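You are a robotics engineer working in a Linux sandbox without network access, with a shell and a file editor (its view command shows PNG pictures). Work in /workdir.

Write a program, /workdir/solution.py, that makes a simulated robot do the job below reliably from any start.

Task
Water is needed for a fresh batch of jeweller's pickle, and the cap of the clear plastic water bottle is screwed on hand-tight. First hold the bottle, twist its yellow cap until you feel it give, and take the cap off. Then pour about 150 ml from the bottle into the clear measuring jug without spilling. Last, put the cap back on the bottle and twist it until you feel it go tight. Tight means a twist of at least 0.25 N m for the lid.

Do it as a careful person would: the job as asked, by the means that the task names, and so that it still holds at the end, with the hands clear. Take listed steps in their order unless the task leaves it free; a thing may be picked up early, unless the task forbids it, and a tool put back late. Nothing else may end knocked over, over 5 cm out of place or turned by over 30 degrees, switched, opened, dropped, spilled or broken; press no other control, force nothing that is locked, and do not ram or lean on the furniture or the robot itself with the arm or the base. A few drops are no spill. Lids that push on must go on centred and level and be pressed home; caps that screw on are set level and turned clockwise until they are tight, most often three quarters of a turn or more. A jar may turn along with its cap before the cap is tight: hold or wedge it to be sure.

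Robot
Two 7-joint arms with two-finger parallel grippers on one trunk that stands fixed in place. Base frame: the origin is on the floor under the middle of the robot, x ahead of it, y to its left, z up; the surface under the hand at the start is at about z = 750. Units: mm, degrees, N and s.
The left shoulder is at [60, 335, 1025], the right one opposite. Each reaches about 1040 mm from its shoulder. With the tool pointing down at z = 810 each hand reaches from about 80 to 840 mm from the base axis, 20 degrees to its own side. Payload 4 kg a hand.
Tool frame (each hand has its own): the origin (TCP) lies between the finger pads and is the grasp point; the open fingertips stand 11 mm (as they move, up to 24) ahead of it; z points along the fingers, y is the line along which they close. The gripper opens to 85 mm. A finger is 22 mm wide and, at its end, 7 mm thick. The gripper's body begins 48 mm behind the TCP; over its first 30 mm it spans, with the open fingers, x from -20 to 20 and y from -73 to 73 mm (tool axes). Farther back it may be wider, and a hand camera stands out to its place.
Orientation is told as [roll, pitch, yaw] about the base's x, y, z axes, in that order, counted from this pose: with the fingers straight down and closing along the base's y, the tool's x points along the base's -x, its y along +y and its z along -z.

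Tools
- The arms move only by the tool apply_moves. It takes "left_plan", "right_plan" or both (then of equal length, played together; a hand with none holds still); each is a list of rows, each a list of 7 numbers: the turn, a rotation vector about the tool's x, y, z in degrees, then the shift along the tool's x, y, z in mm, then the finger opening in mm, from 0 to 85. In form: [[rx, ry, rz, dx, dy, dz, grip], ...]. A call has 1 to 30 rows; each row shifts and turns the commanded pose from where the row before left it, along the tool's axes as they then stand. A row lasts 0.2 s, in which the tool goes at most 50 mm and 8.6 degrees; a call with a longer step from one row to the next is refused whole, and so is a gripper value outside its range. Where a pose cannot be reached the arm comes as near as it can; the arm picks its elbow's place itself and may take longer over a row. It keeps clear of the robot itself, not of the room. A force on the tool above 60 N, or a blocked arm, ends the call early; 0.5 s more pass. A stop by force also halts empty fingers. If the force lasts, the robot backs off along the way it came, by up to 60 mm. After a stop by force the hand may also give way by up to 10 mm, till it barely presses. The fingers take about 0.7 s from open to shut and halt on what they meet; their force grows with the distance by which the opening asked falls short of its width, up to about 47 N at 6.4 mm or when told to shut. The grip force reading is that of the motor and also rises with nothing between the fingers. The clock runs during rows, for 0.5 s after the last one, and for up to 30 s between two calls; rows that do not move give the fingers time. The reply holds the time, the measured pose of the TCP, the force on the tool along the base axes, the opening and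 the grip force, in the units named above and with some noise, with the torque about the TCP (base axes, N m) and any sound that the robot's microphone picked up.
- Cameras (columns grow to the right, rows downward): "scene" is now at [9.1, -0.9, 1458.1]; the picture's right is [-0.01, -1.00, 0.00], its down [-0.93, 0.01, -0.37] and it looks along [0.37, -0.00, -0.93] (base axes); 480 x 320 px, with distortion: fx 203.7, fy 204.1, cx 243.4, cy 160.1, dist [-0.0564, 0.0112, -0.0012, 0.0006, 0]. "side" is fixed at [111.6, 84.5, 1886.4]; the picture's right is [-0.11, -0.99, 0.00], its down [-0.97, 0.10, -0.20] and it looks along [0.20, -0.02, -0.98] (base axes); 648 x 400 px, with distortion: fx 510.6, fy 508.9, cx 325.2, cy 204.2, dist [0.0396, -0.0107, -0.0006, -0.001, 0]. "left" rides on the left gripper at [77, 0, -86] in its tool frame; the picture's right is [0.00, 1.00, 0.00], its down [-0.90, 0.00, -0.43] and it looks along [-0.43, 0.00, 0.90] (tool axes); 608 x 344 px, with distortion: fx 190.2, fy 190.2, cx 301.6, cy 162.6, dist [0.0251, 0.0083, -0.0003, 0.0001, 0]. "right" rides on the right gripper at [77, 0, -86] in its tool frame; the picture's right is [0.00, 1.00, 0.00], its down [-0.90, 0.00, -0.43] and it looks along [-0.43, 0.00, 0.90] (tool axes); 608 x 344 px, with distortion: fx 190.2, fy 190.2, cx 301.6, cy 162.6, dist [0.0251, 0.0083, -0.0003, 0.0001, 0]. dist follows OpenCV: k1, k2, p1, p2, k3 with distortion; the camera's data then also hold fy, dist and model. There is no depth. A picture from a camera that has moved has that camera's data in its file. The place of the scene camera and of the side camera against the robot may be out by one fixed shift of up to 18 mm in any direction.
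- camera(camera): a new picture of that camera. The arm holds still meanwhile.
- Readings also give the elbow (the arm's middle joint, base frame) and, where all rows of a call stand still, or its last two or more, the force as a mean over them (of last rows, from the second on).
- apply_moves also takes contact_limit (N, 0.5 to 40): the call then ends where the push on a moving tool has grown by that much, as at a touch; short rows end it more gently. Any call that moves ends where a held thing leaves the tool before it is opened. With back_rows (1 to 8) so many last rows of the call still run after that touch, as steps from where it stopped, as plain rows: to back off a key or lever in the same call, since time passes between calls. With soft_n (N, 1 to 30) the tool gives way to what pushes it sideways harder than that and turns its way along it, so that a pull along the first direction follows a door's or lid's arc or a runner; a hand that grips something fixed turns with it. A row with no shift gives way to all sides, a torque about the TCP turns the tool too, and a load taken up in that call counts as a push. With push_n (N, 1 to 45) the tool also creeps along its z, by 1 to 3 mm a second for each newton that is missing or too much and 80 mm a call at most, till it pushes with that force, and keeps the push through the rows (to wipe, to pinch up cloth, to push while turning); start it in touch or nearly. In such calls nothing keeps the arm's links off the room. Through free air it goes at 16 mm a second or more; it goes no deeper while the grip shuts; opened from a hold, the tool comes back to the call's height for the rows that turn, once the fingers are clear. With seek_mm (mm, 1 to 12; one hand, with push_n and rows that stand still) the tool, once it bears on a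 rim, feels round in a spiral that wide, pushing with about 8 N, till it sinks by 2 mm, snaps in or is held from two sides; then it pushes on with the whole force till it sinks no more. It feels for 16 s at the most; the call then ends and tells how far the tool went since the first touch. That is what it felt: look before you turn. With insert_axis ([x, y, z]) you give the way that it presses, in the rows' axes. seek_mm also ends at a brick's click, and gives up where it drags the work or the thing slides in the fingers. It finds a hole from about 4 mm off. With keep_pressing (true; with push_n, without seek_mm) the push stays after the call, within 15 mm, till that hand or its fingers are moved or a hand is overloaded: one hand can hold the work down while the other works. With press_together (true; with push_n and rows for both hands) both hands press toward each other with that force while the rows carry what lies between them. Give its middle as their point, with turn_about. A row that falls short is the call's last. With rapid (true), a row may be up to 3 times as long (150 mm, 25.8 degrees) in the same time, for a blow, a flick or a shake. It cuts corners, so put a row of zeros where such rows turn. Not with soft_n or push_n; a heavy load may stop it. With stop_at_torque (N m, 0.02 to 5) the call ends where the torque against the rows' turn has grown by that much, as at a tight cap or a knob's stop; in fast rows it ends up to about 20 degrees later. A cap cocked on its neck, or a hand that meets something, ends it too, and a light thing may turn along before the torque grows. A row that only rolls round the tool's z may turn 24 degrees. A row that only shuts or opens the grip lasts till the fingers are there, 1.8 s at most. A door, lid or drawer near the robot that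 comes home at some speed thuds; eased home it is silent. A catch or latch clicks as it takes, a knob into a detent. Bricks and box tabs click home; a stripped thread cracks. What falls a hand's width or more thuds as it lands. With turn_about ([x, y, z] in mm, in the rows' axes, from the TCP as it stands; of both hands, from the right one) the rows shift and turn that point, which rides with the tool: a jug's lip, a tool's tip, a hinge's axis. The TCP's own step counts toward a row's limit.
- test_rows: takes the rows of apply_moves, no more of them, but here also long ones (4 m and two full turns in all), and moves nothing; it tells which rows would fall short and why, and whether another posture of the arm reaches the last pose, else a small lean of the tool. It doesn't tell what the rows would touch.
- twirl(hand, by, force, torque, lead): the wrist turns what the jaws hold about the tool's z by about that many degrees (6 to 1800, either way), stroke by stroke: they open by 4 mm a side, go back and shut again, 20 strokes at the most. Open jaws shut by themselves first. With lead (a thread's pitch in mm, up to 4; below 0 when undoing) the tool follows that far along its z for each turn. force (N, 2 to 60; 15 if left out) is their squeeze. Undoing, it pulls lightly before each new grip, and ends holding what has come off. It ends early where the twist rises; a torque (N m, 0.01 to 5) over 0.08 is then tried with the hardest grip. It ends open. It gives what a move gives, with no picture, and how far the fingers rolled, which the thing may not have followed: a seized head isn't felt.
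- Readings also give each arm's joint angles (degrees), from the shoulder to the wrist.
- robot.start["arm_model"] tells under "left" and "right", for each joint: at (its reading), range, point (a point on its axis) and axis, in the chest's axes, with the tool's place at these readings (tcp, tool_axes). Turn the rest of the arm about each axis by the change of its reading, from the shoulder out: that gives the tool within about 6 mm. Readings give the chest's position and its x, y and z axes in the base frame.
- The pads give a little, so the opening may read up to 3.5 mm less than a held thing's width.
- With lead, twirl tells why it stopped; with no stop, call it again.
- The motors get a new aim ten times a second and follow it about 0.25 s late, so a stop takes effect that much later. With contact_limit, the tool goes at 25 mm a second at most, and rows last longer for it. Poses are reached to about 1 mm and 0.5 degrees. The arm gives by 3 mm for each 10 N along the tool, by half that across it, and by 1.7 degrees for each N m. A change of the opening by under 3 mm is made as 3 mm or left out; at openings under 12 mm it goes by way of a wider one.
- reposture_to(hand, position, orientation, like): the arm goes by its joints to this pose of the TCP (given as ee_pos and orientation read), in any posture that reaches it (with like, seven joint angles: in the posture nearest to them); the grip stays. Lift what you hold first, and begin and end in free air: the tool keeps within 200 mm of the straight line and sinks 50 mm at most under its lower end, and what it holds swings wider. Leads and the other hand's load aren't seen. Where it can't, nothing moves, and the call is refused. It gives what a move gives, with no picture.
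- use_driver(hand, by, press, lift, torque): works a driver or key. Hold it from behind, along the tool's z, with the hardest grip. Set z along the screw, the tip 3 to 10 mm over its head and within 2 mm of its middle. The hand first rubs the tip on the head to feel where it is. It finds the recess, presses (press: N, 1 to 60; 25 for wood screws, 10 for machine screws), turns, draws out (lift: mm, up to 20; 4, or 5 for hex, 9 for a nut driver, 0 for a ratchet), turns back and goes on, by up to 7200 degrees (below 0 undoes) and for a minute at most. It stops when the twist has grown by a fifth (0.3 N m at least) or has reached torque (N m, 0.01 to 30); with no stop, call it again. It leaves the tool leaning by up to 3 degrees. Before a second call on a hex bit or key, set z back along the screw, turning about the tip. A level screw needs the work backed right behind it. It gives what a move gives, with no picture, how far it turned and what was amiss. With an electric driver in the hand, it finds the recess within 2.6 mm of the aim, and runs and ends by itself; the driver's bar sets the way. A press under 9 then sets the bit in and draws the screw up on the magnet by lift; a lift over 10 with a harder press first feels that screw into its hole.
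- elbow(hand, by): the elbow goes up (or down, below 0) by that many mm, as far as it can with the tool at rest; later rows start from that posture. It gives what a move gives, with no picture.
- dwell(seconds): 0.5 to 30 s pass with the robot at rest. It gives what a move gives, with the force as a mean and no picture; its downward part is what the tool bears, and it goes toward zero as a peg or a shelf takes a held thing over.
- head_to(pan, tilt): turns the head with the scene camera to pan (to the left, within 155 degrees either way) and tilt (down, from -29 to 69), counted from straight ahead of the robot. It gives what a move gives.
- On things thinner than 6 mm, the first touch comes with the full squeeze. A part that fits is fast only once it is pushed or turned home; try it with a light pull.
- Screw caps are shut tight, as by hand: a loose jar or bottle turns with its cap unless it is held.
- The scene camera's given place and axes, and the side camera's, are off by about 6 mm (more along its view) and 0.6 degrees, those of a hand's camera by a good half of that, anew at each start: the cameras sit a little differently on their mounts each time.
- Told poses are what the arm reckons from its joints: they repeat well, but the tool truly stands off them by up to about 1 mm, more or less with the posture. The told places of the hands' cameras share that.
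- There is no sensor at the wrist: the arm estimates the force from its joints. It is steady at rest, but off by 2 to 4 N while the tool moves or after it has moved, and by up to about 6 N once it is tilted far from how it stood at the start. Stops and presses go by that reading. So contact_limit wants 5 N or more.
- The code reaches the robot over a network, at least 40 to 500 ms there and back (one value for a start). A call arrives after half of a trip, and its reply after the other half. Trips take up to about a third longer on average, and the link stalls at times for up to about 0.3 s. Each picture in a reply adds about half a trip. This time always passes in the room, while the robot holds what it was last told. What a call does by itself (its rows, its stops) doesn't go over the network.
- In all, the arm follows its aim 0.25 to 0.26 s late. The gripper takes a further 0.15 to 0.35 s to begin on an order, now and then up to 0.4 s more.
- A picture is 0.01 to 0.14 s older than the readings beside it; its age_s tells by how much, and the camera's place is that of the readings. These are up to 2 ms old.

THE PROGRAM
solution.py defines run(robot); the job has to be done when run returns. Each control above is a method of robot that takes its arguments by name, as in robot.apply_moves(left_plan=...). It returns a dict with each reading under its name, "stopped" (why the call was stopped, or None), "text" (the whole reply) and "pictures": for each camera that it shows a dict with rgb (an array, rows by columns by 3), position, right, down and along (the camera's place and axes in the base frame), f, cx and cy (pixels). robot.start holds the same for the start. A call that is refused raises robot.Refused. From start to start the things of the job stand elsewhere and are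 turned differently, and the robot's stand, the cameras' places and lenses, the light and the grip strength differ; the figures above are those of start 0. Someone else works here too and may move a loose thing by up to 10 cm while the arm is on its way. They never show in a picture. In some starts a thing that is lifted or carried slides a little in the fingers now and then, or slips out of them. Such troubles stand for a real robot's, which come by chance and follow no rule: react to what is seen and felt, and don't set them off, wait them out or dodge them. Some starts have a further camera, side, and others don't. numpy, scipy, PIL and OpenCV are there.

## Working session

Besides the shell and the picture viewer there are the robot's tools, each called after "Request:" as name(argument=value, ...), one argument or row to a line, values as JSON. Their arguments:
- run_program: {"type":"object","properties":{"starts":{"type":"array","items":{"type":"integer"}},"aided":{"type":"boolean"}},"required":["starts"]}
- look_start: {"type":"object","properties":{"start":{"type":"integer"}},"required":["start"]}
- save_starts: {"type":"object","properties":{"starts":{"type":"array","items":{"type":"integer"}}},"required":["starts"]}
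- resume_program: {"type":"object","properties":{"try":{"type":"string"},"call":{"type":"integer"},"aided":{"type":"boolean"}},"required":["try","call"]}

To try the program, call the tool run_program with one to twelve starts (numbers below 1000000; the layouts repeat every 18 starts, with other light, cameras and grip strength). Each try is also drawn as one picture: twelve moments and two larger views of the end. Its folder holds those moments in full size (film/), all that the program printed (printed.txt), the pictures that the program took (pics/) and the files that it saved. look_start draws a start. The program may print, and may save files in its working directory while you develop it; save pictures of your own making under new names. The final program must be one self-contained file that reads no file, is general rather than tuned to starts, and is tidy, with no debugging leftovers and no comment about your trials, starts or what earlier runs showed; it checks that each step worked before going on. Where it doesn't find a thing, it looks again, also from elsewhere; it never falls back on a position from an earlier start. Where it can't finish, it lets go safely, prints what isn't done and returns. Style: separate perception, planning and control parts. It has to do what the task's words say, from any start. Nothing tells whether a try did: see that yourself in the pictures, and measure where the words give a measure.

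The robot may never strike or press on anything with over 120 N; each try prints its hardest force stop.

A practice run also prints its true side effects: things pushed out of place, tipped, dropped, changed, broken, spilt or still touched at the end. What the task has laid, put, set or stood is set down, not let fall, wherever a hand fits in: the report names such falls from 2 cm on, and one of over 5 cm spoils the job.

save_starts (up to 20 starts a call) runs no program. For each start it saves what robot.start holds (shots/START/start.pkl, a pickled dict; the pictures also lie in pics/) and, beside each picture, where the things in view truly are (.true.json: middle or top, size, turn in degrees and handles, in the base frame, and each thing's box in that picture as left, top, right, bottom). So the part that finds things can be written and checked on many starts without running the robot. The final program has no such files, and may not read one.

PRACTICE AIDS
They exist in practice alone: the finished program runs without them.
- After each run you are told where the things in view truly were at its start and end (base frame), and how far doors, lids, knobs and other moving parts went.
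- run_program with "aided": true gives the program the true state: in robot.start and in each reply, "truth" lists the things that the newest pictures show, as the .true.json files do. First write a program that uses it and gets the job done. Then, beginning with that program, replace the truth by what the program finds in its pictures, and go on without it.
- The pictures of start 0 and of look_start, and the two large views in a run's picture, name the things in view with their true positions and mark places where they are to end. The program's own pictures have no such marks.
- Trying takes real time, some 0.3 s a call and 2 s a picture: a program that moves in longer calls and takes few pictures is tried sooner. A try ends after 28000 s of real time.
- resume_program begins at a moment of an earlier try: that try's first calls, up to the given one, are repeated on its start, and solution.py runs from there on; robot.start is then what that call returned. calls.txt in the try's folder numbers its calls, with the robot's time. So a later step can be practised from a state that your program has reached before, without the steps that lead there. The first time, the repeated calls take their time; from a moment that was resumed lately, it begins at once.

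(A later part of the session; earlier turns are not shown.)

```bash
cd /workdir; sed -n 1,420p src/main.py
```

```text
"""Uncap the water bottle, pour 150 ml into the measuring jug, and cap the bottle again.

The left hand holds the bottle from the side and reads its water level with the hand camera;
the right hand works the cap from above. Units: mm, degrees, ml, N and N m, in the base frame.
"""
from contextlib import suppress
from functools import cached_property, partial
from typing import NamedTuple

import cv2
import numpy as np
from scipy import ndimage, optimize
from scipy.spatial.transform import Rotation

# ======================================================================================
# The things and the robot
# ======================================================================================

TABLE = 750.0
DOSE = 150.0
DOSE_TOLERANCE = 8.0
TIGHT_TORQUE = 0.6
LOOSE_TORQUE = 0.4
LEAST_TURN = 200.0  # a cap that binds sooner is cocked


class Band(NamedTuple):
    """An upright yellow cylinder on the bottle; heights count from the bottle's foot."""
    radius: float
    bottom: float
    top: float


CAP = Band(15.5, 198.0, 215.5)  # with the tamper ring under it
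RING = Band(15.0, 197.5, 202.0)  # stays on the neck
LOOSE_CAP = Band(15.5, 0.0, 12.5)  # lying on the table
CAP_WIDTH = 31.3
CAP_LEAD = 3.2
CAP_GRIP_HEIGHT = TABLE + 226.0
CAP_REST_HEIGHT = TABLE + 23.0  # the same grip, with the cap on the table
CAP_TURN_HEIGHT = TABLE + 219.0  # the middle of a cap that stands on the mouth
CAP_SLIDE_LIMIT = 8.0
CAP_EDGE_MARGIN = 190.0  # from the table's edge, as a loose cap may roll
CAP_SUNK = 7.3  # a loose cap lies lower than this, once it is over the neck and not on its rim

BOTTLE_RADIUS = 32.0
BOTTLE_WIDTH = 59.0
MOUTH_HEIGHT = 212.0
MOUTH_RADIUS = 11.5
INSIDE_HEIGHTS = (2.0, 128.0, 134.0, 140.0, 150.0, 160.0, 170.0, 180.0, 188.0, MOUTH_HEIGHT)
INSIDE_RADII = (30.0, 30.0, 29.2, 27.7, 24.0, 20.0, 16.0, 12.5, MOUTH_RADIUS, MOUTH_RADIUS)
BODY_GRIP_HEIGHT = 114.0
BODY_GRIP_PITCH = 15.0
BODY_GRIP_DRAG = 3.8  # the closing fingers lean the neck this far away from the hand
BOTTLE_SLIDE_LIMITS = (14.0, 14.0, 22.0, 22.0)  # lift by lift

JUG_RIM = (58.5, 142.0)  # radius and height
JUG_FOOT = (48.5, 4.0)
JUG_HANDLE_REACH = 105.0
JUG_SUPPORT = 0.55  # of its edges in a picture
WATER_CONTRAST = 0.025
RING_CONTRAST = 0.08

CLUTTER_HEIGHT = TABLE + 130.0
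LOOK_HEIGHT = TABLE + 300.0
TRAVEL_HEIGHT = TABLE + 380.0
JUG_AREA = ((390.0, -100.0), (240.0, 480.0))  # middle and half sizes
JUG_SPOTS = ((360.0, -380.0), (360.0, -120.0))  # to search from
BOTTLE_SPOTS = ((340.0, 40.0), (340.0, 300.0))
CAP_SPOTS = ((340.0, -220.0), (340.0, 20.0))

SHOULDER = {"left": np.array([60.0, 332.0, 1025.0]), "right": np.array([60.0, -332.0, 1025.0])}
UPPER_ARM, FOREARM, HAND_LENGTH = 420.8, 314.3, 309.5
# Distance behind the TCP, half width and half thickness of the open hand and the wrist.
HAND_OUTLINE = ((-11, 55, 11), (20, 65, 15), (50, 75, 20), (80, 75, 25), (110, 60, 40),
                (150, 48, 48), (190, 48, 48), (230, 48, 48), (270, 52, 52), (310, 55, 55),
                (350, 45, 45))
CAMERA_OUTLINE = ((100, -25, -65), (100, 25, -65), (60, -25, -65), (60, 25, -65))
OPEN = 85.0
UP = np.array([0.0, 0.0, 1.0])
FINGERS_DOWN = np.diag([-1.0, 1.0, -1.0])


class Trouble(Exception):
    """A step did not work and could not be put right."""


# ======================================================================================
# Geometry
# ======================================================================================

class Pose(NamedTuple):
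    position: np.ndarray
    rotation: np.ndarray

    def shifted(self, shift):
        return Pose(self.position + shift, self.rotation)

    def at_height(self, height):
        return Pose(point(self.position, height), self.rotation)

    def rolled(self, angle):
        return Pose(self.position, self.rotation @ turn(UP, angle))

    def to_base(self, points):
        return self.position + np.asarray(points, float) @ self.rotation.T

    def to_tool(self, points):
        return (np.asarray(points, float) - self.position) @ self.rotation


def point(place, height):
    return np.array([place[0], place[1], height], float)


def heading(azimuth):
    angle = np.radians(azimuth)
    return np.stack([np.cos(angle), np.sin(angle), np.zeros_like(angle)], -1)


def turn(axis, angle):
    return Rotation.from_rotvec(np.asarray(axis, float) * angle, degrees=True).as_matrix()


def turn_between(first, second):
    return Rotation.from_matrix(first.T @ second).as_rotvec(degrees=True)


def distance(first, second):
    return np.linalg.norm(np.subtract(first, second), axis=-1)


def wrap(angle):
    return (angle + 180.0) % 360.0 - 180.0


def grid(xs, ys):
    return np.stack(np.meshgrid(xs, ys, indexing="ij"), -1).astype(float)


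def lifted(places, height):
    return np.concatenate([places, np.full(places.shape[:-1] + (1,), float(height))], -1)


# ======================================================================================
# Perception
# ======================================================================================

class Blob(NamedTuple):
    """The convex outline of a yellow patch in a picture, in pixels."""
    middle: np.ndarray
    area: float
    width: float
    bottom: float
    colour: float = 1.0


def outline_of(pixels):
    moments = cv2.moments(cv2.convexHull(np.asarray(pixels, np.float32)))
    area = max(moments["m00"], 1e-6)
    middle = np.array([moments["m10"], moments["m01"]]) / area
    return Blob(middle, area, np.ptp(pixels[:, 0]), pixels[:, 1].max())


class View:
    """A picture with its camera model and the images that are derived from it."""

    def __init__(self, picture):
        self.rgb = np.asarray(picture["rgb"], np.float32)
        self.origin = np.array(picture["position"], float)
        self.axes = np.array([picture["right"], picture["down"], picture["along"]], float)
        self.focal = np.array([picture["f"], picture.get("fy", picture["f"])], float)
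        self.centre = np.array([picture["cx"], picture["cy"]], float)
        self.lens = np.array(picture.get("dist", np.zeros(5)), float)

    def _distort(self, flat):
        k1, k2, p1, p2, k3 = self.lens
        x, y = flat[..., 0], flat[..., 1]
        r2 = x * x + y * y
        gain = 1 + r2 * (k1 + r2 * (k2 + r2 * k3))
        return np.stack([x * gain + 2 * p1 * x * y + p2 * (r2 + 2 * x * x),
                         y * gain + p1 * (r2 + 2 * y * y) + 2 * p2 * x * y], -1)

    def project(self, points):
        """Pixels of points; what lies far outside the field of view lands outside the picture."""
        local = (np.asarray(points, float) - self.origin) @ self.axes.T
        flat = local[..., :2] / np.maximum(local[..., 2:], 1e-3)
        outside = (flat ** 2).sum(-1, keepdims=True) > 5.0
        return np.where(outside, -999.0, self.centre + self.focal * self._distort(flat))

    def ray(self, pixel):
        seen = (np.asarray(pixel, float) - self.centre) / self.focal
        flat = seen
        for _ in range(12):
            flat = flat + seen - self._distort(flat)
        direction = np.append(flat, 1.0) @ self.axes
        return direction / np.linalg.norm(direction)

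    @staticmethod
    def sample(image, pixels):
        """Values of an image at pixels, and zero outside it."""
        where = [pixels[..., 1], pixels[..., 0]]
        return ndimage.map_coordinates(image, where, order=1, output=np.float32)

    def _log(self, blur):
        return np.log(cv2.GaussianBlur(self.rgb, (0, 0), blur) + 6.0)

    @cached_property
    def yellowness(self):
        red, green, blue = np.moveaxis(cv2.GaussianBlur(self.rgb, (0, 0), 0.7), -1, 0)
        return (np.minimum(red, green) - blue) / (np.maximum(red, green) + 12.0)

    @cached_property
    def yellow_blobs(self):
        """Patches of the cap's yellow, each cut out where its colour has fallen by half."""
        zoom = 2
        fine = cv2.resize(cv2.GaussianBlur(self.rgb, (0, 0), 0.7), None, fx=zoom, fy=zoom)
        red, green, blue = np.moveaxis(fine, -1, 0)
        chroma = np.minimum(red, green) - blue
        purity = chroma / (np.maximum(red, green) + 12.0)
        pure = ndimage.binary_closing((purity > 0.38) & (green < 1.12 * red), np.ones((5, 5)))
        labels, _ = ndimage.label(pure)
        corners = np.array([[0.2, 0.2], [0.2, 0.8], [0.8, 0.2], [0.8, 0.8]])
        blobs = []
        for label, spans in enumerate(ndimage.find_objects(labels), 1):
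            box = tuple(slice(max(span.start - 4, 0), span.stop + 4) for span in spans)
            core = labels[box] == label
            if core.sum() < 12 * zoom ** 2:
                continue
            ground, body = np.median(chroma[box][~core]), np.percentile(chroma[box][core], 25)
            rows, columns = np.nonzero(ndimage.binary_dilation(core, iterations=3)
                                       & (chroma[box] >= min(body, (ground + body) / 2)))
            pixels = np.column_stack([columns + box[1].start, rows + box[0].start])
            outline = outline_of((pixels[:, None] + corners).reshape(-1, 2) / zoom - 0.5)
            blobs.append(outline._replace(colour=np.percentile(purity[box][core], 80)))
        return blobs

    @cached_property
    def edge_field(self):
        """Edge directions as doubled angles; faint and strong edges count almost alike."""
        grey = self._log(0.8).mean(-1)
        gx, gy = cv2.Sobel(grey, cv2.CV_32F, 1, 0), cv2.Sobel(grey, cv2.CV_32F, 0, 1)
        energy = gx * gx + gy * gy
        weight = 1.0 / (energy + 4.0 * np.median(energy) + 1e-9)
        return [cv2.GaussianBlur(part * weight, (0, 0), 1.0)
                for part in (gx * gx - gy * gy, 2 * gx * gy)]

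    def edge_support(self, points, tangents):
        """How well the picture's edges run along a curve, point by point, from -1 to 1."""
        pixels = self.project(points)
        along = self.project(points + tangents) - pixels
        tx, ty = np.moveaxis(along / (np.linalg.norm(along, axis=-1, keepdims=True) + 1e-9), -1, 0)
        cosine, sine = (self.sample(part, pixels) for part in self.edge_field)
        return -(cosine * (tx * tx - ty * ty) + sine * 2 * tx * ty)

    @cached_property
    def water_tint(self):
        """Green against red, which tells water from air, less the label's strong blue."""
        red, green, blue = np.moveaxis(self._log(0.8), -1, 0)
        label = np.maximum(blue - green - np.median(blue - green) - 0.15, 0.0)
        return green - red - 0.6 * label

    def bare_table(self, seeds):
        """Mask of the smooth, wood-coloured surface that most of the seed places lie on."""
        log = self._log(1.2)
        features = np.dstack([log.mean(-1), log[..., 0] - log[..., 1], log[..., 1] - log[..., 2]])
        pixels = self.project(lifted(seeds, TABLE)).astype(int)
        columns, rows = pixels[((pixels >= 0) & (pixels < log.shape[1::-1])).all(-1)].T
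        warm = features[rows, columns][features[rows, columns, 1] > 0.02]
        if len(warm) < 30:
            return np.zeros(log.shape[:2], np.float32)
        light, redness, yellowness = np.moveaxis(features - np.median(warm, 0), -1, 0)
        pale = (light > 0.7) | (light - 2.0 * redness > 0.7)
        wooden = (~pale & (light > -0.9) & (redness > -0.14) & (redness < 0.22)
                  & (abs(yellowness - 0.6 * redness) < 0.08))
        slopes = [cv2.Sobel(features * np.float32([1, 3, 3]), cv2.CV_32F, *order) / 8
                  for order in ((0, 1), (1, 0))]
        smooth = np.sqrt(np.square(slopes).sum((0, -1))) < 0.05
        labels, count = ndimage.label(ndimage.binary_opening(wooden & smooth, np.ones((3, 3))))
        typical = ((abs(light) < 0.3) & (abs(redness) < 0.06))[rows, columns]
        seeded = np.bincount(labels[rows, columns], typical, count + 1) > 0.1 * len(rows)
        seeded[0] = False
        rest, _ = ndimage.label(~seeded[labels], np.ones((3, 3)))
        specks = np.bincount(rest.ravel()) < 60
        return (seeded[labels] | specks[rest]).astype(np.float32)


CIRCLE = heading(np.arange(0.0, 360.0, 9.0))


def band_outline(view, band, foot):
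    """The outline that a band of the upright bottle has in a view."""
    rims = [foot + band.radius * CIRCLE + height * UP for height in (band.bottom, band.top)]
    return outline_of(view.project(np.concatenate(rims)))


def place_from_above(view, blob, band):
    """Where a standing bottle is if the blob is its band, and the blob's relative size."""
    def on_band(pixel):
        ray = view.ray(pixel)
        drop = TABLE + (band.bottom + band.top) / 2 - view.origin[2]
        return (view.origin + ray * drop / min(ray[2], -0.05))[:2]

    seen = place = on_band(blob.middle)
    for _ in range(3):
        expected = band_outline(view, band, point(place, TABLE))
        place = place + seen - on_band(expected.middle)
    return place, np.sqrt(blob.area / expected.area)


def within_work_area(place):
    return 120.0 < place[0] < 700.0 and abs(place[1]) < 600.0


def cap_sightings(view, band):
    """Places where the view may show the cap, each with its likeness from 0 to 1."""
    sightings = []
    for blob in view.yellow_blobs:
        place, size = place_from_above(view, blob, band)
        if within_work_area(place) and 0.5 < size < 1.5:
            colour = np.clip((blob.colour - 0.35) / 0.25, 0.1, 1.0)
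            sightings.append((place, colour * np.exp(-(np.log(size) / 0.35) ** 2)))
    return sightings


def cap_candidates(views, band):
    """Places of the cap, those first on which the views agree best."""
    sightings = [cap_sightings(view, band) for view in views]

    def support(place):
        return sum(max((likeness * np.exp(-(distance(place, other) / 40.0) ** 2)
                        for other, likeness in seen), default=0.0) for seen in sightings)

    candidates = []
    for place in sorted((place for seen in sightings for place, _ in seen), key=support)[::-1]:
        if support(place) > 0.25 and all(distance(place, other) > 40.0 for other in candidates):
            candidates.append(place)
    return candidates


def cap_near(view, guess, band=CAP, reach=170.0):
    """The place of the cap in a near view from above, or None."""
    near = [(likeness * np.exp(-(distance(place, guess) / reach) ** 2), place)
            for place, likeness in cap_sightings(view, band)
            if likeness > 0.5 and distance(place, guess) < reach]
    return max(near, key=lambda pair: pair[0])[1] if near else None


def neck_near(view, guess):
    """The place of the open neck in a near view from above, by its thin ring, or None."""
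    steps = np.arange(-24.0, 24.1, 0.4)
    places = guess + grid(steps, steps)
    middles = lifted(places, TABLE + (RING.bottom + RING.top) / 2)[..., None, :]
    on_ring, outside = (view.sample(view.yellowness, view.project(middles + radius * CIRCLE))
                        for radius in (RING.radius - 0.7, RING.radius + 3.0))
    score = (on_ring - outside).mean(-1)
    best = np.unravel_index(np.argmax(score), score.shape)
    note("neck", score[best])
    return places[best] if score[best] > RING_CONTRAST else None


def band_offset(view, band, foot):
    """How far a band that the left camera sees from its side lies off its place, or None."""
    def misfit(offset, blob):
        expected = band_outline(view, band, foot + offset)
        return [expected.middle[0] - blob.middle[0], expected.bottom - blob.bottom,
                expected.width - blob.width]

    width = band_outline(view, band, foot).width
    fits = [optimize.least_squares(misfit, np.ones(3), diff_step=0.02, args=(blob,), max_nfev=20).x
            for blob in view.yellow_blobs if 0.6 * width < blob.width < 1.5 * width]
    return min(fits, key=np.linalg.norm, default=None)


def cap_is_at(view, place):
    """Whether a view from the side shows the cap at a place."""
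    offset = band_offset(view, CAP, point(place, TABLE))
    if offset is None:
        return False
    sight = point(place, TABLE + CAP.bottom) - view.origin
    along = offset @ sight / (sight @ sight)
    note("approach", along, offset - along * sight)
    return abs(along) < 0.22 and np.linalg.norm(offset - along * sight) < 15.0


def held_cap_depth(view, hand):
    """How far ahead of the TCP the top of a held cap is, from its far edge, or None."""
    depths = np.arange(-25.0, 30.0, 0.25)
    edges = CAP.radius * heading(np.arange(160.0, 201.0, 5.0)) + depths[:, None, None] * UP
    colour = view.sample(view.yellowness, view.project(hand.to_base(edges))).mean(-1)
    rise = ndimage.gaussian_filter1d(np.clip(colour, 0.13, 0.38), 4.0, order=1)
    return depths[np.argmax(rise)] if rise.max() > 0.006 else None


def held_cap_is_hollow(view, hand, depth):
    """Whether a held cap shows its shaded inside within a bright rim, and so is upside down."""
    radii = np.array([8.0, 9.0, 10.0, 13.0, 14.0])[:, None, None]
    arcs = radii * heading(np.arange(130.0, 231.0, 10.0)) + depth * UP
    light = view.sample(view.rgb.mean(-1), view.project(hand.to_base(arcs))).mean(-1)
    note("hollow", np.mean(light[:3]) / max(light[3:]))
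    return np.mean(light[:3]) < 0.65 * max(light[3:])


def jug_likeness(view, places):
    """Edge support for the jug's rim, foot and flanks, if it stood at each of the places."""
    feet = lifted(places, TABLE)[..., None, :]
    tangents = np.cross(UP, CIRCLE)
    score = sum(view.edge_support(feet + radius * CIRCLE + height * UP, tangents).mean(-1)
                for radius, height in (JUG_RIM, JUG_FOOT))
    flare = (JUG_RIM[0] - JUG_FOOT[0]) / (JUG_RIM[1] - JUG_FOOT[1])
    eye = view.origin - feet[..., 0, :]
    cone = (JUG_FOOT[0] + flare * eye[..., 2]) / np.maximum(np.hypot(eye[..., 0], eye[..., 1]), 1)
    spread = np.arccos(np.minimum(cone, 1.0))
    heights = np.linspace(10.0, JUG_RIM[1] - 7.0, 10)[:, None]
    for sign in (-1, 1):
        bearing = np.degrees(np.arctan2(eye[..., 1], eye[..., 0]) + sign * spread)
        out = heading(bearing)[..., None, :]
        flank = feet + out * (JUG_FOOT[0] + flare * heights) + heights * UP
        score += 0.25 * (cone < 0.9) * view.edge_support(flank, out * flare + UP).mean(-1)
    return score
```

```bash
cd /workdir; sed -n 420,900p src/main.py
```

```text
    return score


def best_jug_place(views, middle, span):
    """The likeliest place of the jug around a middle, and its mean support in the views."""
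    steps = [np.arange(-half, half + 1.0, 5.0) for half in span]
    places = np.asarray(middle) + grid(*steps)
    score = sum(ndimage.maximum_filter(jug_likeness(view, places), 3) for view in views)
    score = ndimage.uniform_filter(score, 3) / len(views)
    best = np.unravel_index(np.argmax(score), score.shape)
    return places[best], score[best]


def water_level(view, foot):
    """Height of the water in the upright bottle, and the contrast of its surface's outline."""
    away = foot - view.origin
    arc = heading(np.degrees(np.arctan2(away[1], away[0])) + np.arange(-125.0, 126.0, 5.0))
    levels = np.arange(15.0, 175.0, 0.5)
    radii = np.interp(levels, INSIDE_HEIGHTS, INSIDE_RADII)
    rims = foot + levels[:, None, None] * UP + radii[:, None, None] * arc
    pixels = view.project(rims)
    outward = view.project(rims + arc) - pixels
    outward /= np.linalg.norm(outward, axis=-1, keepdims=True) + 1e-9
    step = sum(-np.sign(margin) / 2 * view.sample(view.water_tint, pixels + margin * outward)
               for margin in (-2.0, -1.0, 1.0, 2.0))
    contrast = ndimage.gaussian_filter1d(np.clip(step, -0.08, 0.08).mean(-1), 2.0)
    best = np.argmax(contrast)
    return levels[best], contrast[best]


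class Inspection(NamedTuple):
    """What the left camera shows of the open bottle; the slide is in the tool's axes."""
    volume: float
    slide: np.ndarray

    @property
    def has_slid(self):
        return np.hypot(self.slide[0] / 1.4, self.slide[2] / 3.0) > 1.0


class TableMap:
    """How tall things may be on each spot of the table, carved out of several views.

    The thing that is to be handled, at the given place, is left out.
    """

    CELL = 5.0
    CORNER = np.array([-100.0, -750.0])
    LEVELS = (170.0, 130.0, 85.0, 45.0, 0.0)
    TALLEST = 200.0

    def __init__(self, views, place):
        self.places = self.CORNER + self.CELL * grid(np.arange(180), np.arange(310))
        seeds = self.places[distance(self.places, place) < 170.0]
        self.heights = np.full(self.places.shape[:2], self.TALLEST)
        for view in views:
            bare = view.bare_table(seeds)
            for level in self.LEVELS:
                seen = view.sample(bare, view.project(lifted(self.places, TABLE + level))) > 0.5
                self.heights[seen] = np.minimum(self.heights[seen], level)
        edge = self._front_edge(place)
        self.front = self.places[edge, 0, 0]
        self.heights[distance(self.places, place) < BOTTLE_RADIUS + 25.0] = 0.0
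        self.bare = ndimage.binary_closing(self.heights == 0.0, np.ones((4, 4)))
        self.bare[:edge] = False
        self.heights[self.bare] = 0.0
        self._clear_front(edge)

    def _front_edge(self, place):
        """The row at which the table ends, on the way from a place toward the robot."""
        row, column = self._cells(np.asarray(place))
        shares = (self.heights[:row + 1, max(column - 70, 0):column + 30] == 0.0).mean(-1)
        inside = np.flatnonzero(shares >= 0.7 * shares.max())[-1]
        return np.flatnonzero(np.append(True, shares[:inside] < 0.4 * shares.max()))[-1]

    def _clear_front(self, edge):
        """Nothing stands before the table's front edge, nor beside its front strip."""
        on_table = np.flatnonzero(self.bare.sum(0) > 15)
        if len(on_table):
            self.heights[:edge + 4] = 0.0
            self.heights[:edge + 30, on_table[-1] - 3:] = 0.0

    def add(self, place, radius, height):
        covered = distance(self.places, place[:2]) < radius
        self.heights[covered] = np.maximum(self.heights[covered], height)
        self.bare[covered] = False

    def _cells(self, points):
        cells = np.rint((points[..., :2] - self.CORNER) / self.CELL).astype(int)
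        return tuple(np.moveaxis(np.clip(cells, 0, np.array(self.heights.shape) - 1), -1, 0))

    def is_bare(self, points):
        return self.bare[self._cells(points)]

    def is_free(self, points):
        return self.heights[self._cells(points)] <= points[..., 2] - TABLE


# ======================================================================================
# Planning
# ======================================================================================

def wrist_reach(side, pose):
    return distance(pose.position - HAND_LENGTH * pose.rotation[:, 2], SHOULDER[side])


def joint_angles(side, pose, flipped=False):
    """The posture with the elbow on top; flipped chooses the wrist's other branch."""
    reach = pose.position - HAND_LENGTH * pose.rotation[:, 2] - SHOULDER[side]
    span = np.clip(np.linalg.norm(reach), UPPER_ARM - FOREARM + 1, UPPER_ARM + FOREARM - 1)
    bend = np.arccos((span ** 2 - UPPER_ARM ** 2 - FOREARM ** 2) / (2 * UPPER_ARM * FOREARM))
    rise = np.arctan2(FOREARM * np.sin(bend), UPPER_ARM + FOREARM * np.cos(bend))
    swing = np.degrees(np.arctan2(reach[1], reach[0]))
    lean = np.degrees(np.arctan2(np.hypot(reach[0], reach[1]), reach[2]) - rise)
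    forearm = turn(UP, swing) @ turn((0, 1, 0), lean + np.degrees(bend))
    hand = forearm.T @ pose.rotation @ turn(UP, 180.0)
    twist = np.degrees(np.arctan2(hand[1, 2], hand[0, 2]))
    nod = np.degrees(np.arccos(np.clip(hand[2, 2], -1.0, 1.0)))
    roll = np.degrees(np.arctan2(hand[2, 1], -hand[2, 0]))
    if flipped:
        twist, nod, roll = wrap(twist + 180.0), -nod, wrap(roll + 180.0)
    sign = 1.0 if side == "left" else -1.0
    return np.array([-sign * swing, lean, 0.0, np.degrees(bend), sign * twist, nod, sign * roll])


def tool_pose(side, angles):
    """The pose that the joint angles give."""
    sign = 1.0 if side == "left" else -1.0
    q1, q2, q3, q4, q5, q6, q7 = angles
    upper = turn(UP, -sign * q1) @ turn((0, 1, 0), q2)
    fore = upper @ turn(UP, sign * q3) @ turn((0, 1, 0), q4)
    hand = fore @ turn(UP, sign * q5) @ turn((0, 1, 0), q6) @ turn(UP, sign * q7 + 180.0)
    links = UPPER_ARM * upper + FOREARM * fore + HAND_LENGTH * hand
    return Pose(SHOULDER[side] + links[:, 2], hand)


def strain(side, poses):
    """By how many degrees the joints leave their easy ranges in poses with a flipped wrist."""
    bend, twist, nod, roll = np.abs([joint_angles(side, pose, True)[3:] for pose in poses]).T
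    excess = (bend - 125.0, 50.0 - bend, twist - 115.0, 28.0 - nod, nod - 105.0, roll - 110.0)
    return sum(max(values.max(), 0.0) for values in excess)


def overhead_pose(side, place, height, wrist=0.0):
    """Fingers straight down over a place, rolled so that the last joint stands at wrist."""
    pose = Pose(point(place, height), FINGERS_DOWN)
    sign = 1.0 if side == "left" else -1.0
    return pose.rolled(sign * (wrist - joint_angles(side, pose)[6]))


def side_grip(position, azimuth, pitch):
    """A hand that points along an azimuth and down by a pitch, with its camera on top."""
    sine, cosine = np.sin(np.radians(pitch)), np.cos(np.radians(pitch))
    along, top = heading(azimuth) * cosine - UP * sine, heading(azimuth) * sine + UP * cosine
    return Pose(position, np.column_stack([top, np.cross(along, top), along]))


def body_grip(place, azimuth):
    """The left hand round the standing bottle."""
    return side_grip(point(place, TABLE + BODY_GRIP_HEIGHT), azimuth, BODY_GRIP_PITCH)


def approach_pose(grip, back, up):
    """A side grip, drawn back on the level and raised."""
    level = point(grip.rotation[:, 2], 0.0)
    return grip.shifted(up * UP - back * level / np.linalg.norm(level))


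APPROACH = ((110.0, 150.0), (75.0, 75.0), (40.0, 15.0))  # back and up from the grip
FOOT_IN_TOOL = body_grip((0.0, 0.0), 0.0).to_tool(TABLE * UP)


def hand_surface(margin, faces):
    """Points on the hand's back (face -1), on its camera's side (face 1) or on both."""
    return np.array([[face * thickness, share * (width + margin), -behind]
                     for behind, width, thickness in HAND_OUTLINE
                     for share in (-1.0, -0.5, 0.0, 0.5, 1.0) for face in faces])


def plan_work_place(table, bottle, jug):
    """The place nearest to the bottle where both hands can work on it, and the grip's azimuth."""
    steps = np.arange(-300.0, 301.0, 10.0)
    places = (bottle + grid(steps, steps)).reshape(-1, 2)
    places = places[distance(places, SHOULDER["right"][:2]) < 620.0]
    stays = distance(places, bottle) < 1.0
    disc = np.concatenate([radius * CIRCLE[::2, :2] for radius in (0.0, 25.0, 50.0)])
    fits = stays | (distance(places, jug) > 190.0)
    for share in np.linspace(0.2, 1.0, 9):
        passed = bottle + share * (places - bottle)
        fits &= stays | (table.is_bare(passed[:, None] + disc).all(-1)
                         & (distance(passed, jug) > min(160.0, distance(bottle, jug) - 5.0)))
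    places, stays = places[fits], stays[fits]
    options = []
    for azimuth in np.arange(-115.0, -54.0, 5.0):
        grip = body_grip((0.0, 0.0), azimuth)
        good = np.ones(len(places), bool)
        for back, up in APPROACH + ((0.0, 0.0),):
            pose = approach_pose(grip, back, up)
            hand = lifted(places, 0.0)[:, None] + pose.to_base(hand_surface(10.0, (-1,)))
            good &= table.is_free(hand).all(-1)
            good &= (distance(hand[..., :2], jug) > 110.0).all(-1)
            good &= wrist_reach("left", pose.shifted(lifted(places, 0.0))) > 280.0
        cost = distance(places, bottle) + 100.0 * ~stays + abs(azimuth + 90.0)
        options += [(value, azimuth, place) for value, place in zip(cost[good], places[good])]
    if not options:
        return None
    _, azimuth, place = min(options, key=lambda option: option[0])
    return place, azimuth


def add_work_place(table, grip, jug):
    """Enter the jug, the bottle and the left hand that holds it in a map."""
    table.add(jug, JUG_HANDLE_REACH, JUG_RIM[1] + 10.0)
    for behind, width, _ in HAND_OUTLINE:
        height = MOUTH_HEIGHT + 20.0 if behind < 50 else TRAVEL_HEIGHT - TABLE
        table.add(grip.to_base((0.0, 0.0, -behind)), width + 10.0, height)
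    return table


def blockage(table, positions, rotation):
    """How many points of a hand would meet something if it came down to each of the positions."""
    outline = np.concatenate([hand_surface(0.0, (-1, 1)), CAMERA_OUTLINE])
    return (~table.is_free(positions[..., None, :] + outline @ rotation.T)).sum(-1)


def plan_cap_rest(table, bottle, rotation):
    """The right hand's pose for laying the cap on a roomy, safe spot near the bottle, or None."""
    steps = np.arange(-300.0, 301.0, 10.0)
    places = (bottle + grid(steps, steps)).reshape(-1, 2)
    reach = distance(places, SHOULDER["right"][:2])
    places = places[(reach > 300.0) & (reach < 620.0) & (places[:, 1] < bottle[1])]
    radii = np.arange(0.0, 81.0, 10.0)
    bare = table.is_bare(places[:, None, None] + radii[:, None, None] * CIRCLE[:, :2]).all(-1)
    room = 10.0 * np.cumprod(bare, -1).sum(-1) - 10.0
    exposure = np.maximum(table.front + CAP_EDGE_MARGIN - places[:, 0], 0.0)
    options = []
    for roll in (0.0, 45.0, -45.0, 90.0, 135.0):
        rolled = rotation @ turn(UP, roll)
        good = (room >= 30.0) & (blockage(table, lifted(places, CAP_REST_HEIGHT), rolled) == 0)
        cost = distance(places, bottle) - 2.0 * room + 1.2 * exposure + 0.2 * abs(roll)
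        options += [(value, Pose(point(place, CAP_REST_HEIGHT), rolled))
                    for value, place in zip(cost[good], places[good])]
    return min(options, key=lambda option: option[0])[1] if options else None


def plan_cap_pick(table, place):
    """The right hand round a cap on the table, rolled to where it has the most room."""
    poses = [overhead_pose("right", place, CAP_REST_HEIGHT, wrist)
             for wrist in (65.0, 35.0, 95.0, 5.0, 125.0, -25.0, -55.0, -85.0)]
    return min(poses, key=lambda pose: blockage(table, *pose))


def plan_cap_turn(table, neck):
    """The right hand level round a cap that stands on the mouth, with room for half a roll."""
    def cost(grip):
        roll = joint_angles("right", grip, True)[6]
        return (5.0 * blockage(table, *grip.rolled(180.0)) + max(10.0 - abs(roll), 0.0)
                + strain("right", [grip, approach_pose(grip, 60.0, 0.0)]))

    return min((side_grip(point(neck, CAP_TURN_HEIGHT) - 8.0 * heading(azimuth), azimuth, 0.5)
                for azimuth in np.arange(75.0, 136.0, 5.0)), key=cost)


def standby_pose(jug):
    """Where the right hand keeps out of the left one's way, with the jug in its view."""
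    place = np.clip(jug[0], 280.0, 400.0), np.clip(jug[1] - 190.0, -620.0, -230.0)
    return Pose(point(place, TABLE + 330.0), FINGERS_DOWN).rolled(180.0)


SLICE = 0.5
SLICE_HEIGHTS = np.arange(INSIDE_HEIGHTS[0] + SLICE / 2, MOUTH_HEIGHT, SLICE)
SLICE_RADII = np.interp(SLICE_HEIGHTS, INSIDE_HEIGHTS, INSIDE_RADII)


def volume_below(level):
    volumes = np.cumsum(np.pi * SLICE_RADII ** 2) * SLICE / 1000.0
    return np.interp(level, SLICE_HEIGHTS + SLICE / 2, volumes)


def volume_kept(tilt):
    """What the open bottle can hold at a tilt from upright."""
    sine, cosine = np.sin(np.radians(tilt)), np.cos(np.radians(tilt))
    floor = SLICE_HEIGHTS * cosine - SLICE_RADII * sine
    surface = floor[SLICE_HEIGHTS > 150.0].max()
    wet = np.arccos(np.clip(1.0 - (surface - floor) / (SLICE_RADII * sine), -1.0, 1.0))
    return (SLICE_RADII ** 2 * (wet - np.sin(wet) * np.cos(wet))).sum() * SLICE / 1000.0


def tilt_keeping(volume):
    """The tilt at which the open bottle just holds a volume."""
    volume = np.clip(volume, volume_kept(104.0), volume_kept(20.0))
    return optimize.brentq(lambda tilt: volume_kept(tilt) - volume, 19.0, 105.0)


class Dosing:
    """Chooses the tilts that pour the dose, and learns from the levels that they leave."""

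    LAG = 2.0  # the water stops this many degrees before its surface reaches the lip
    FIRST_SHARE = 0.7

    def __init__(self, full):
        self.full = self.left = full
        self.lags = [self.LAG]

    @property
    def poured(self):
        return self.full - self.left

    def next_tilts(self):
        """The tilt at which the water starts to run, and the tilt to go to; rather too little."""
        aim = DOSE if self.poured > 0.0 else self.FIRST_SHARE * DOSE
        lag = min(self.lags[-1], np.mean(self.lags))
        return tilt_keeping(self.left) + lag, tilt_keeping(self.full - aim) + lag

    def learn(self, tilt, volume):
        """Take in a reading after a tilt, as far as it is believable."""
        if volume is not None:
            self.lags.append(np.clip(tilt - tilt_keeping(volume), self.LAG - 1.2, self.LAG + 1.2))
        self.left = min(self.left, volume_kept(tilt - self.lags[-1]))


class Pouring:
    """Poses of the left hand that roll the bottle onto one finger, with its lip over the jug."""

    LIP_SETBACK = 18.0
    FLOOR = TABLE + JUG_RIM[1] + 12.0
    SLIDE_MARGIN = 22.0

    def __init__(self, jug, azimuth):
        self.jug = jug
        self.upright = body_grip((0.0, 0.0), azimuth).rotation
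        self.forward = heading(azimuth - 90.0)
        foot = self.upright @ FOOT_IN_TOOL
        self.lip = foot + MOUTH_HEIGHT * UP + MOUTH_RADIUS * self.forward
        heel = foot - self.SLIDE_MARGIN * UP + BOTTLE_RADIUS * self.forward
        knuckles = [self.upright @ (0.0, side, -50.0) for side in (-68.0, 68.0)]
        self.extremes = np.array([heel] + knuckles)

    def pose(self, tilt):
        tip = turn(np.cross(UP, self.forward), tilt)
        position = point(self.jug, 0.0) - self.LIP_SETBACK * self.forward - tip @ self.lip
        height = self.FLOOR - (self.extremes @ tip.T)[:, 2].min()
        return Pose(point(position, height), tip @ self.upright)

    def tilt_of(self, pose):
        return np.linalg.norm(turn_between(self.upright, pose.rotation))

    def path(self, start, end, step):
        count = int(abs(end - start) / step) + 1
        return [self.pose(tilt) for tilt in np.linspace(start, end, count + 1)[1:]]


def plan_pouring(jug):
    """The way to pour that is easiest on the left arm's joints."""
    def cost(azimuth):
        poses = map(Pouring(jug, azimuth).pose, range(0, 101, 10))
        return strain("left", poses) + 0.1 * abs(azimuth + 95.0)

    return Pouring(jug, min(np.arange(-135.0, -74.0, 5.0), key=cost))


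def carry_path(start, end):
    """A level way for the left hand between two upright poses, bowed away from its shoulder."""
    swing = turn_between(start.rotation, end.rotation)
    path = []
    for share in np.linspace(0.0, 1.0, 13)[1:-1]:
        pose = Pose(start.position + share * (end.position - start.position),
                    start.rotation @ turn(swing, share))
        while wrist_reach("left", pose) < 285.0:
            pose = pose.shifted((4.0, 0.0, 3.0))
        path.append(pose)
    return path + [end]


# ======================================================================================
# Control
# ======================================================================================

class Link:
    """The robot with its newest readings."""

    def __init__(self, robot):
        self.robot = robot
        self.readings = dict(robot.start)
        self.aims = {}  # the commanded poses, where they are known to differ from the measured ones

    def call(self, control, **arguments):
        try:
            reply = getattr(self.robot, control)(**arguments)
        except self.robot.Refused as refusal:
            raise Trouble(f"the robot refused {control}: {refusal}") from refusal
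        self.readings.update(reply)
        if reply.get("stopped") or "push_n" in arguments:
            self.aims.clear()
        return reply

    def look(self, camera):
        return View(self.call("camera", camera=camera)["pictures"][camera])


class Arm:
    """One arm, commanded by poses in the base frame."""

    def __init__(self, link, side):
        self.link, self.side = link, side
        self.opening = OPEN

    def reading(self, name):
        return np.array(self.link.readings[f"{self.side}_{name}"], float)

    @property
    def pose(self):
        rotation = Rotation.from_euler("xyz", self.reading("orientation"), degrees=True)
        return Pose(self.reading("ee_pos"), rotation.as_matrix() @ FINGERS_DOWN)

    @property
    def aim(self):
        return self.link.aims.get(self.side) or self.pose

    def look(self):
        return self.link.look(self.side)

    def play(self, steps, **limits):
        """Play rows of turns and shifts; True if a limit or an obstacle stopped them."""
        aim = self.aim
        for step in np.array(steps, float):
            aim = Pose(aim.to_base(step[3:]), aim.rotation @ turn(step[:3], 1.0))
        self.link.aims[self.side] = aim
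        rows = [[*map(float, step), self.opening] for step in steps]
        for first in range(0, len(rows), 30):
            plan = {f"{self.side}_plan": rows[first:first + 30]}
            if self.link.call("apply_moves", **plan, **limits)["stopped"]:
                return True
        return False

    def follow(self, path, speed=35.0, spin=6.0, **limits):
        """Pass through poses at up to speed mm and spin degrees a row; True if stopped."""
        steps, last = [], self.aim
        for pose in path:
            shift, swing = pose.position - last.position, turn_between(last.rotation, pose.rotation)
            count = int(max(np.linalg.norm(shift) / speed, np.linalg.norm(swing) / spin)) + 1
            for index in range(count):
                rotation = last.rotation @ turn(swing, index / count)
                steps.append([*(swing / count), *(shift @ rotation / count)])
            last = pose
        return self.play(steps, **limits)

    def go(self, *path, **pace):
        """Move through free air and check the arrival."""
        if not self.follow(path, **pace) and not self.is_at(path[-1]):
            self.link.aims.pop(self.side)
            self.follow(path[-1:], **pace)
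        if not self.is_at(path[-1]):
            raise Trouble(f"the {self.side} hand did not get to {path[-1].position.round()}")

    def is_at(self, pose):
        return (distance(self.pose.position, pose.position) < 4.0
                and np.linalg.norm(turn_between(self.pose.rotation, pose.rotation)) < 2.5)

    def _reposture(self, pose, like):
        angles = Rotation.from_matrix(pose.rotation @ FINGERS_DOWN).as_euler("xyz", degrees=True)
        self.link.call("reposture_to", hand=self.side, position=pose.position.tolist(),
                       orientation=angles.tolist(), like=like.tolist())
        self.link.aims[self.side] = pose

    def swing_to(self, pose, flipped=False):
        """Go by the joints to a pose in free air, in stages if the robot finds no way at once."""
        start, goal = self.reading("joint angles"), joint_angles(self.side, pose, flipped)
        try:
            self._reposture(pose, goal)
        except Trouble:
            floor = min(self.pose.position[2], pose.position[2])
            for share in (0.3, 0.7):
                like = start + share * (goal - start)
                stage = tool_pose(self.side, like)
                self._reposture(stage.at_height(max(stage.position[2], floor)), like)
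            self._reposture(pose, goal)
        if not self.is_at(pose):
            self.link.aims.pop(self.side)
            self.go(pose)
```

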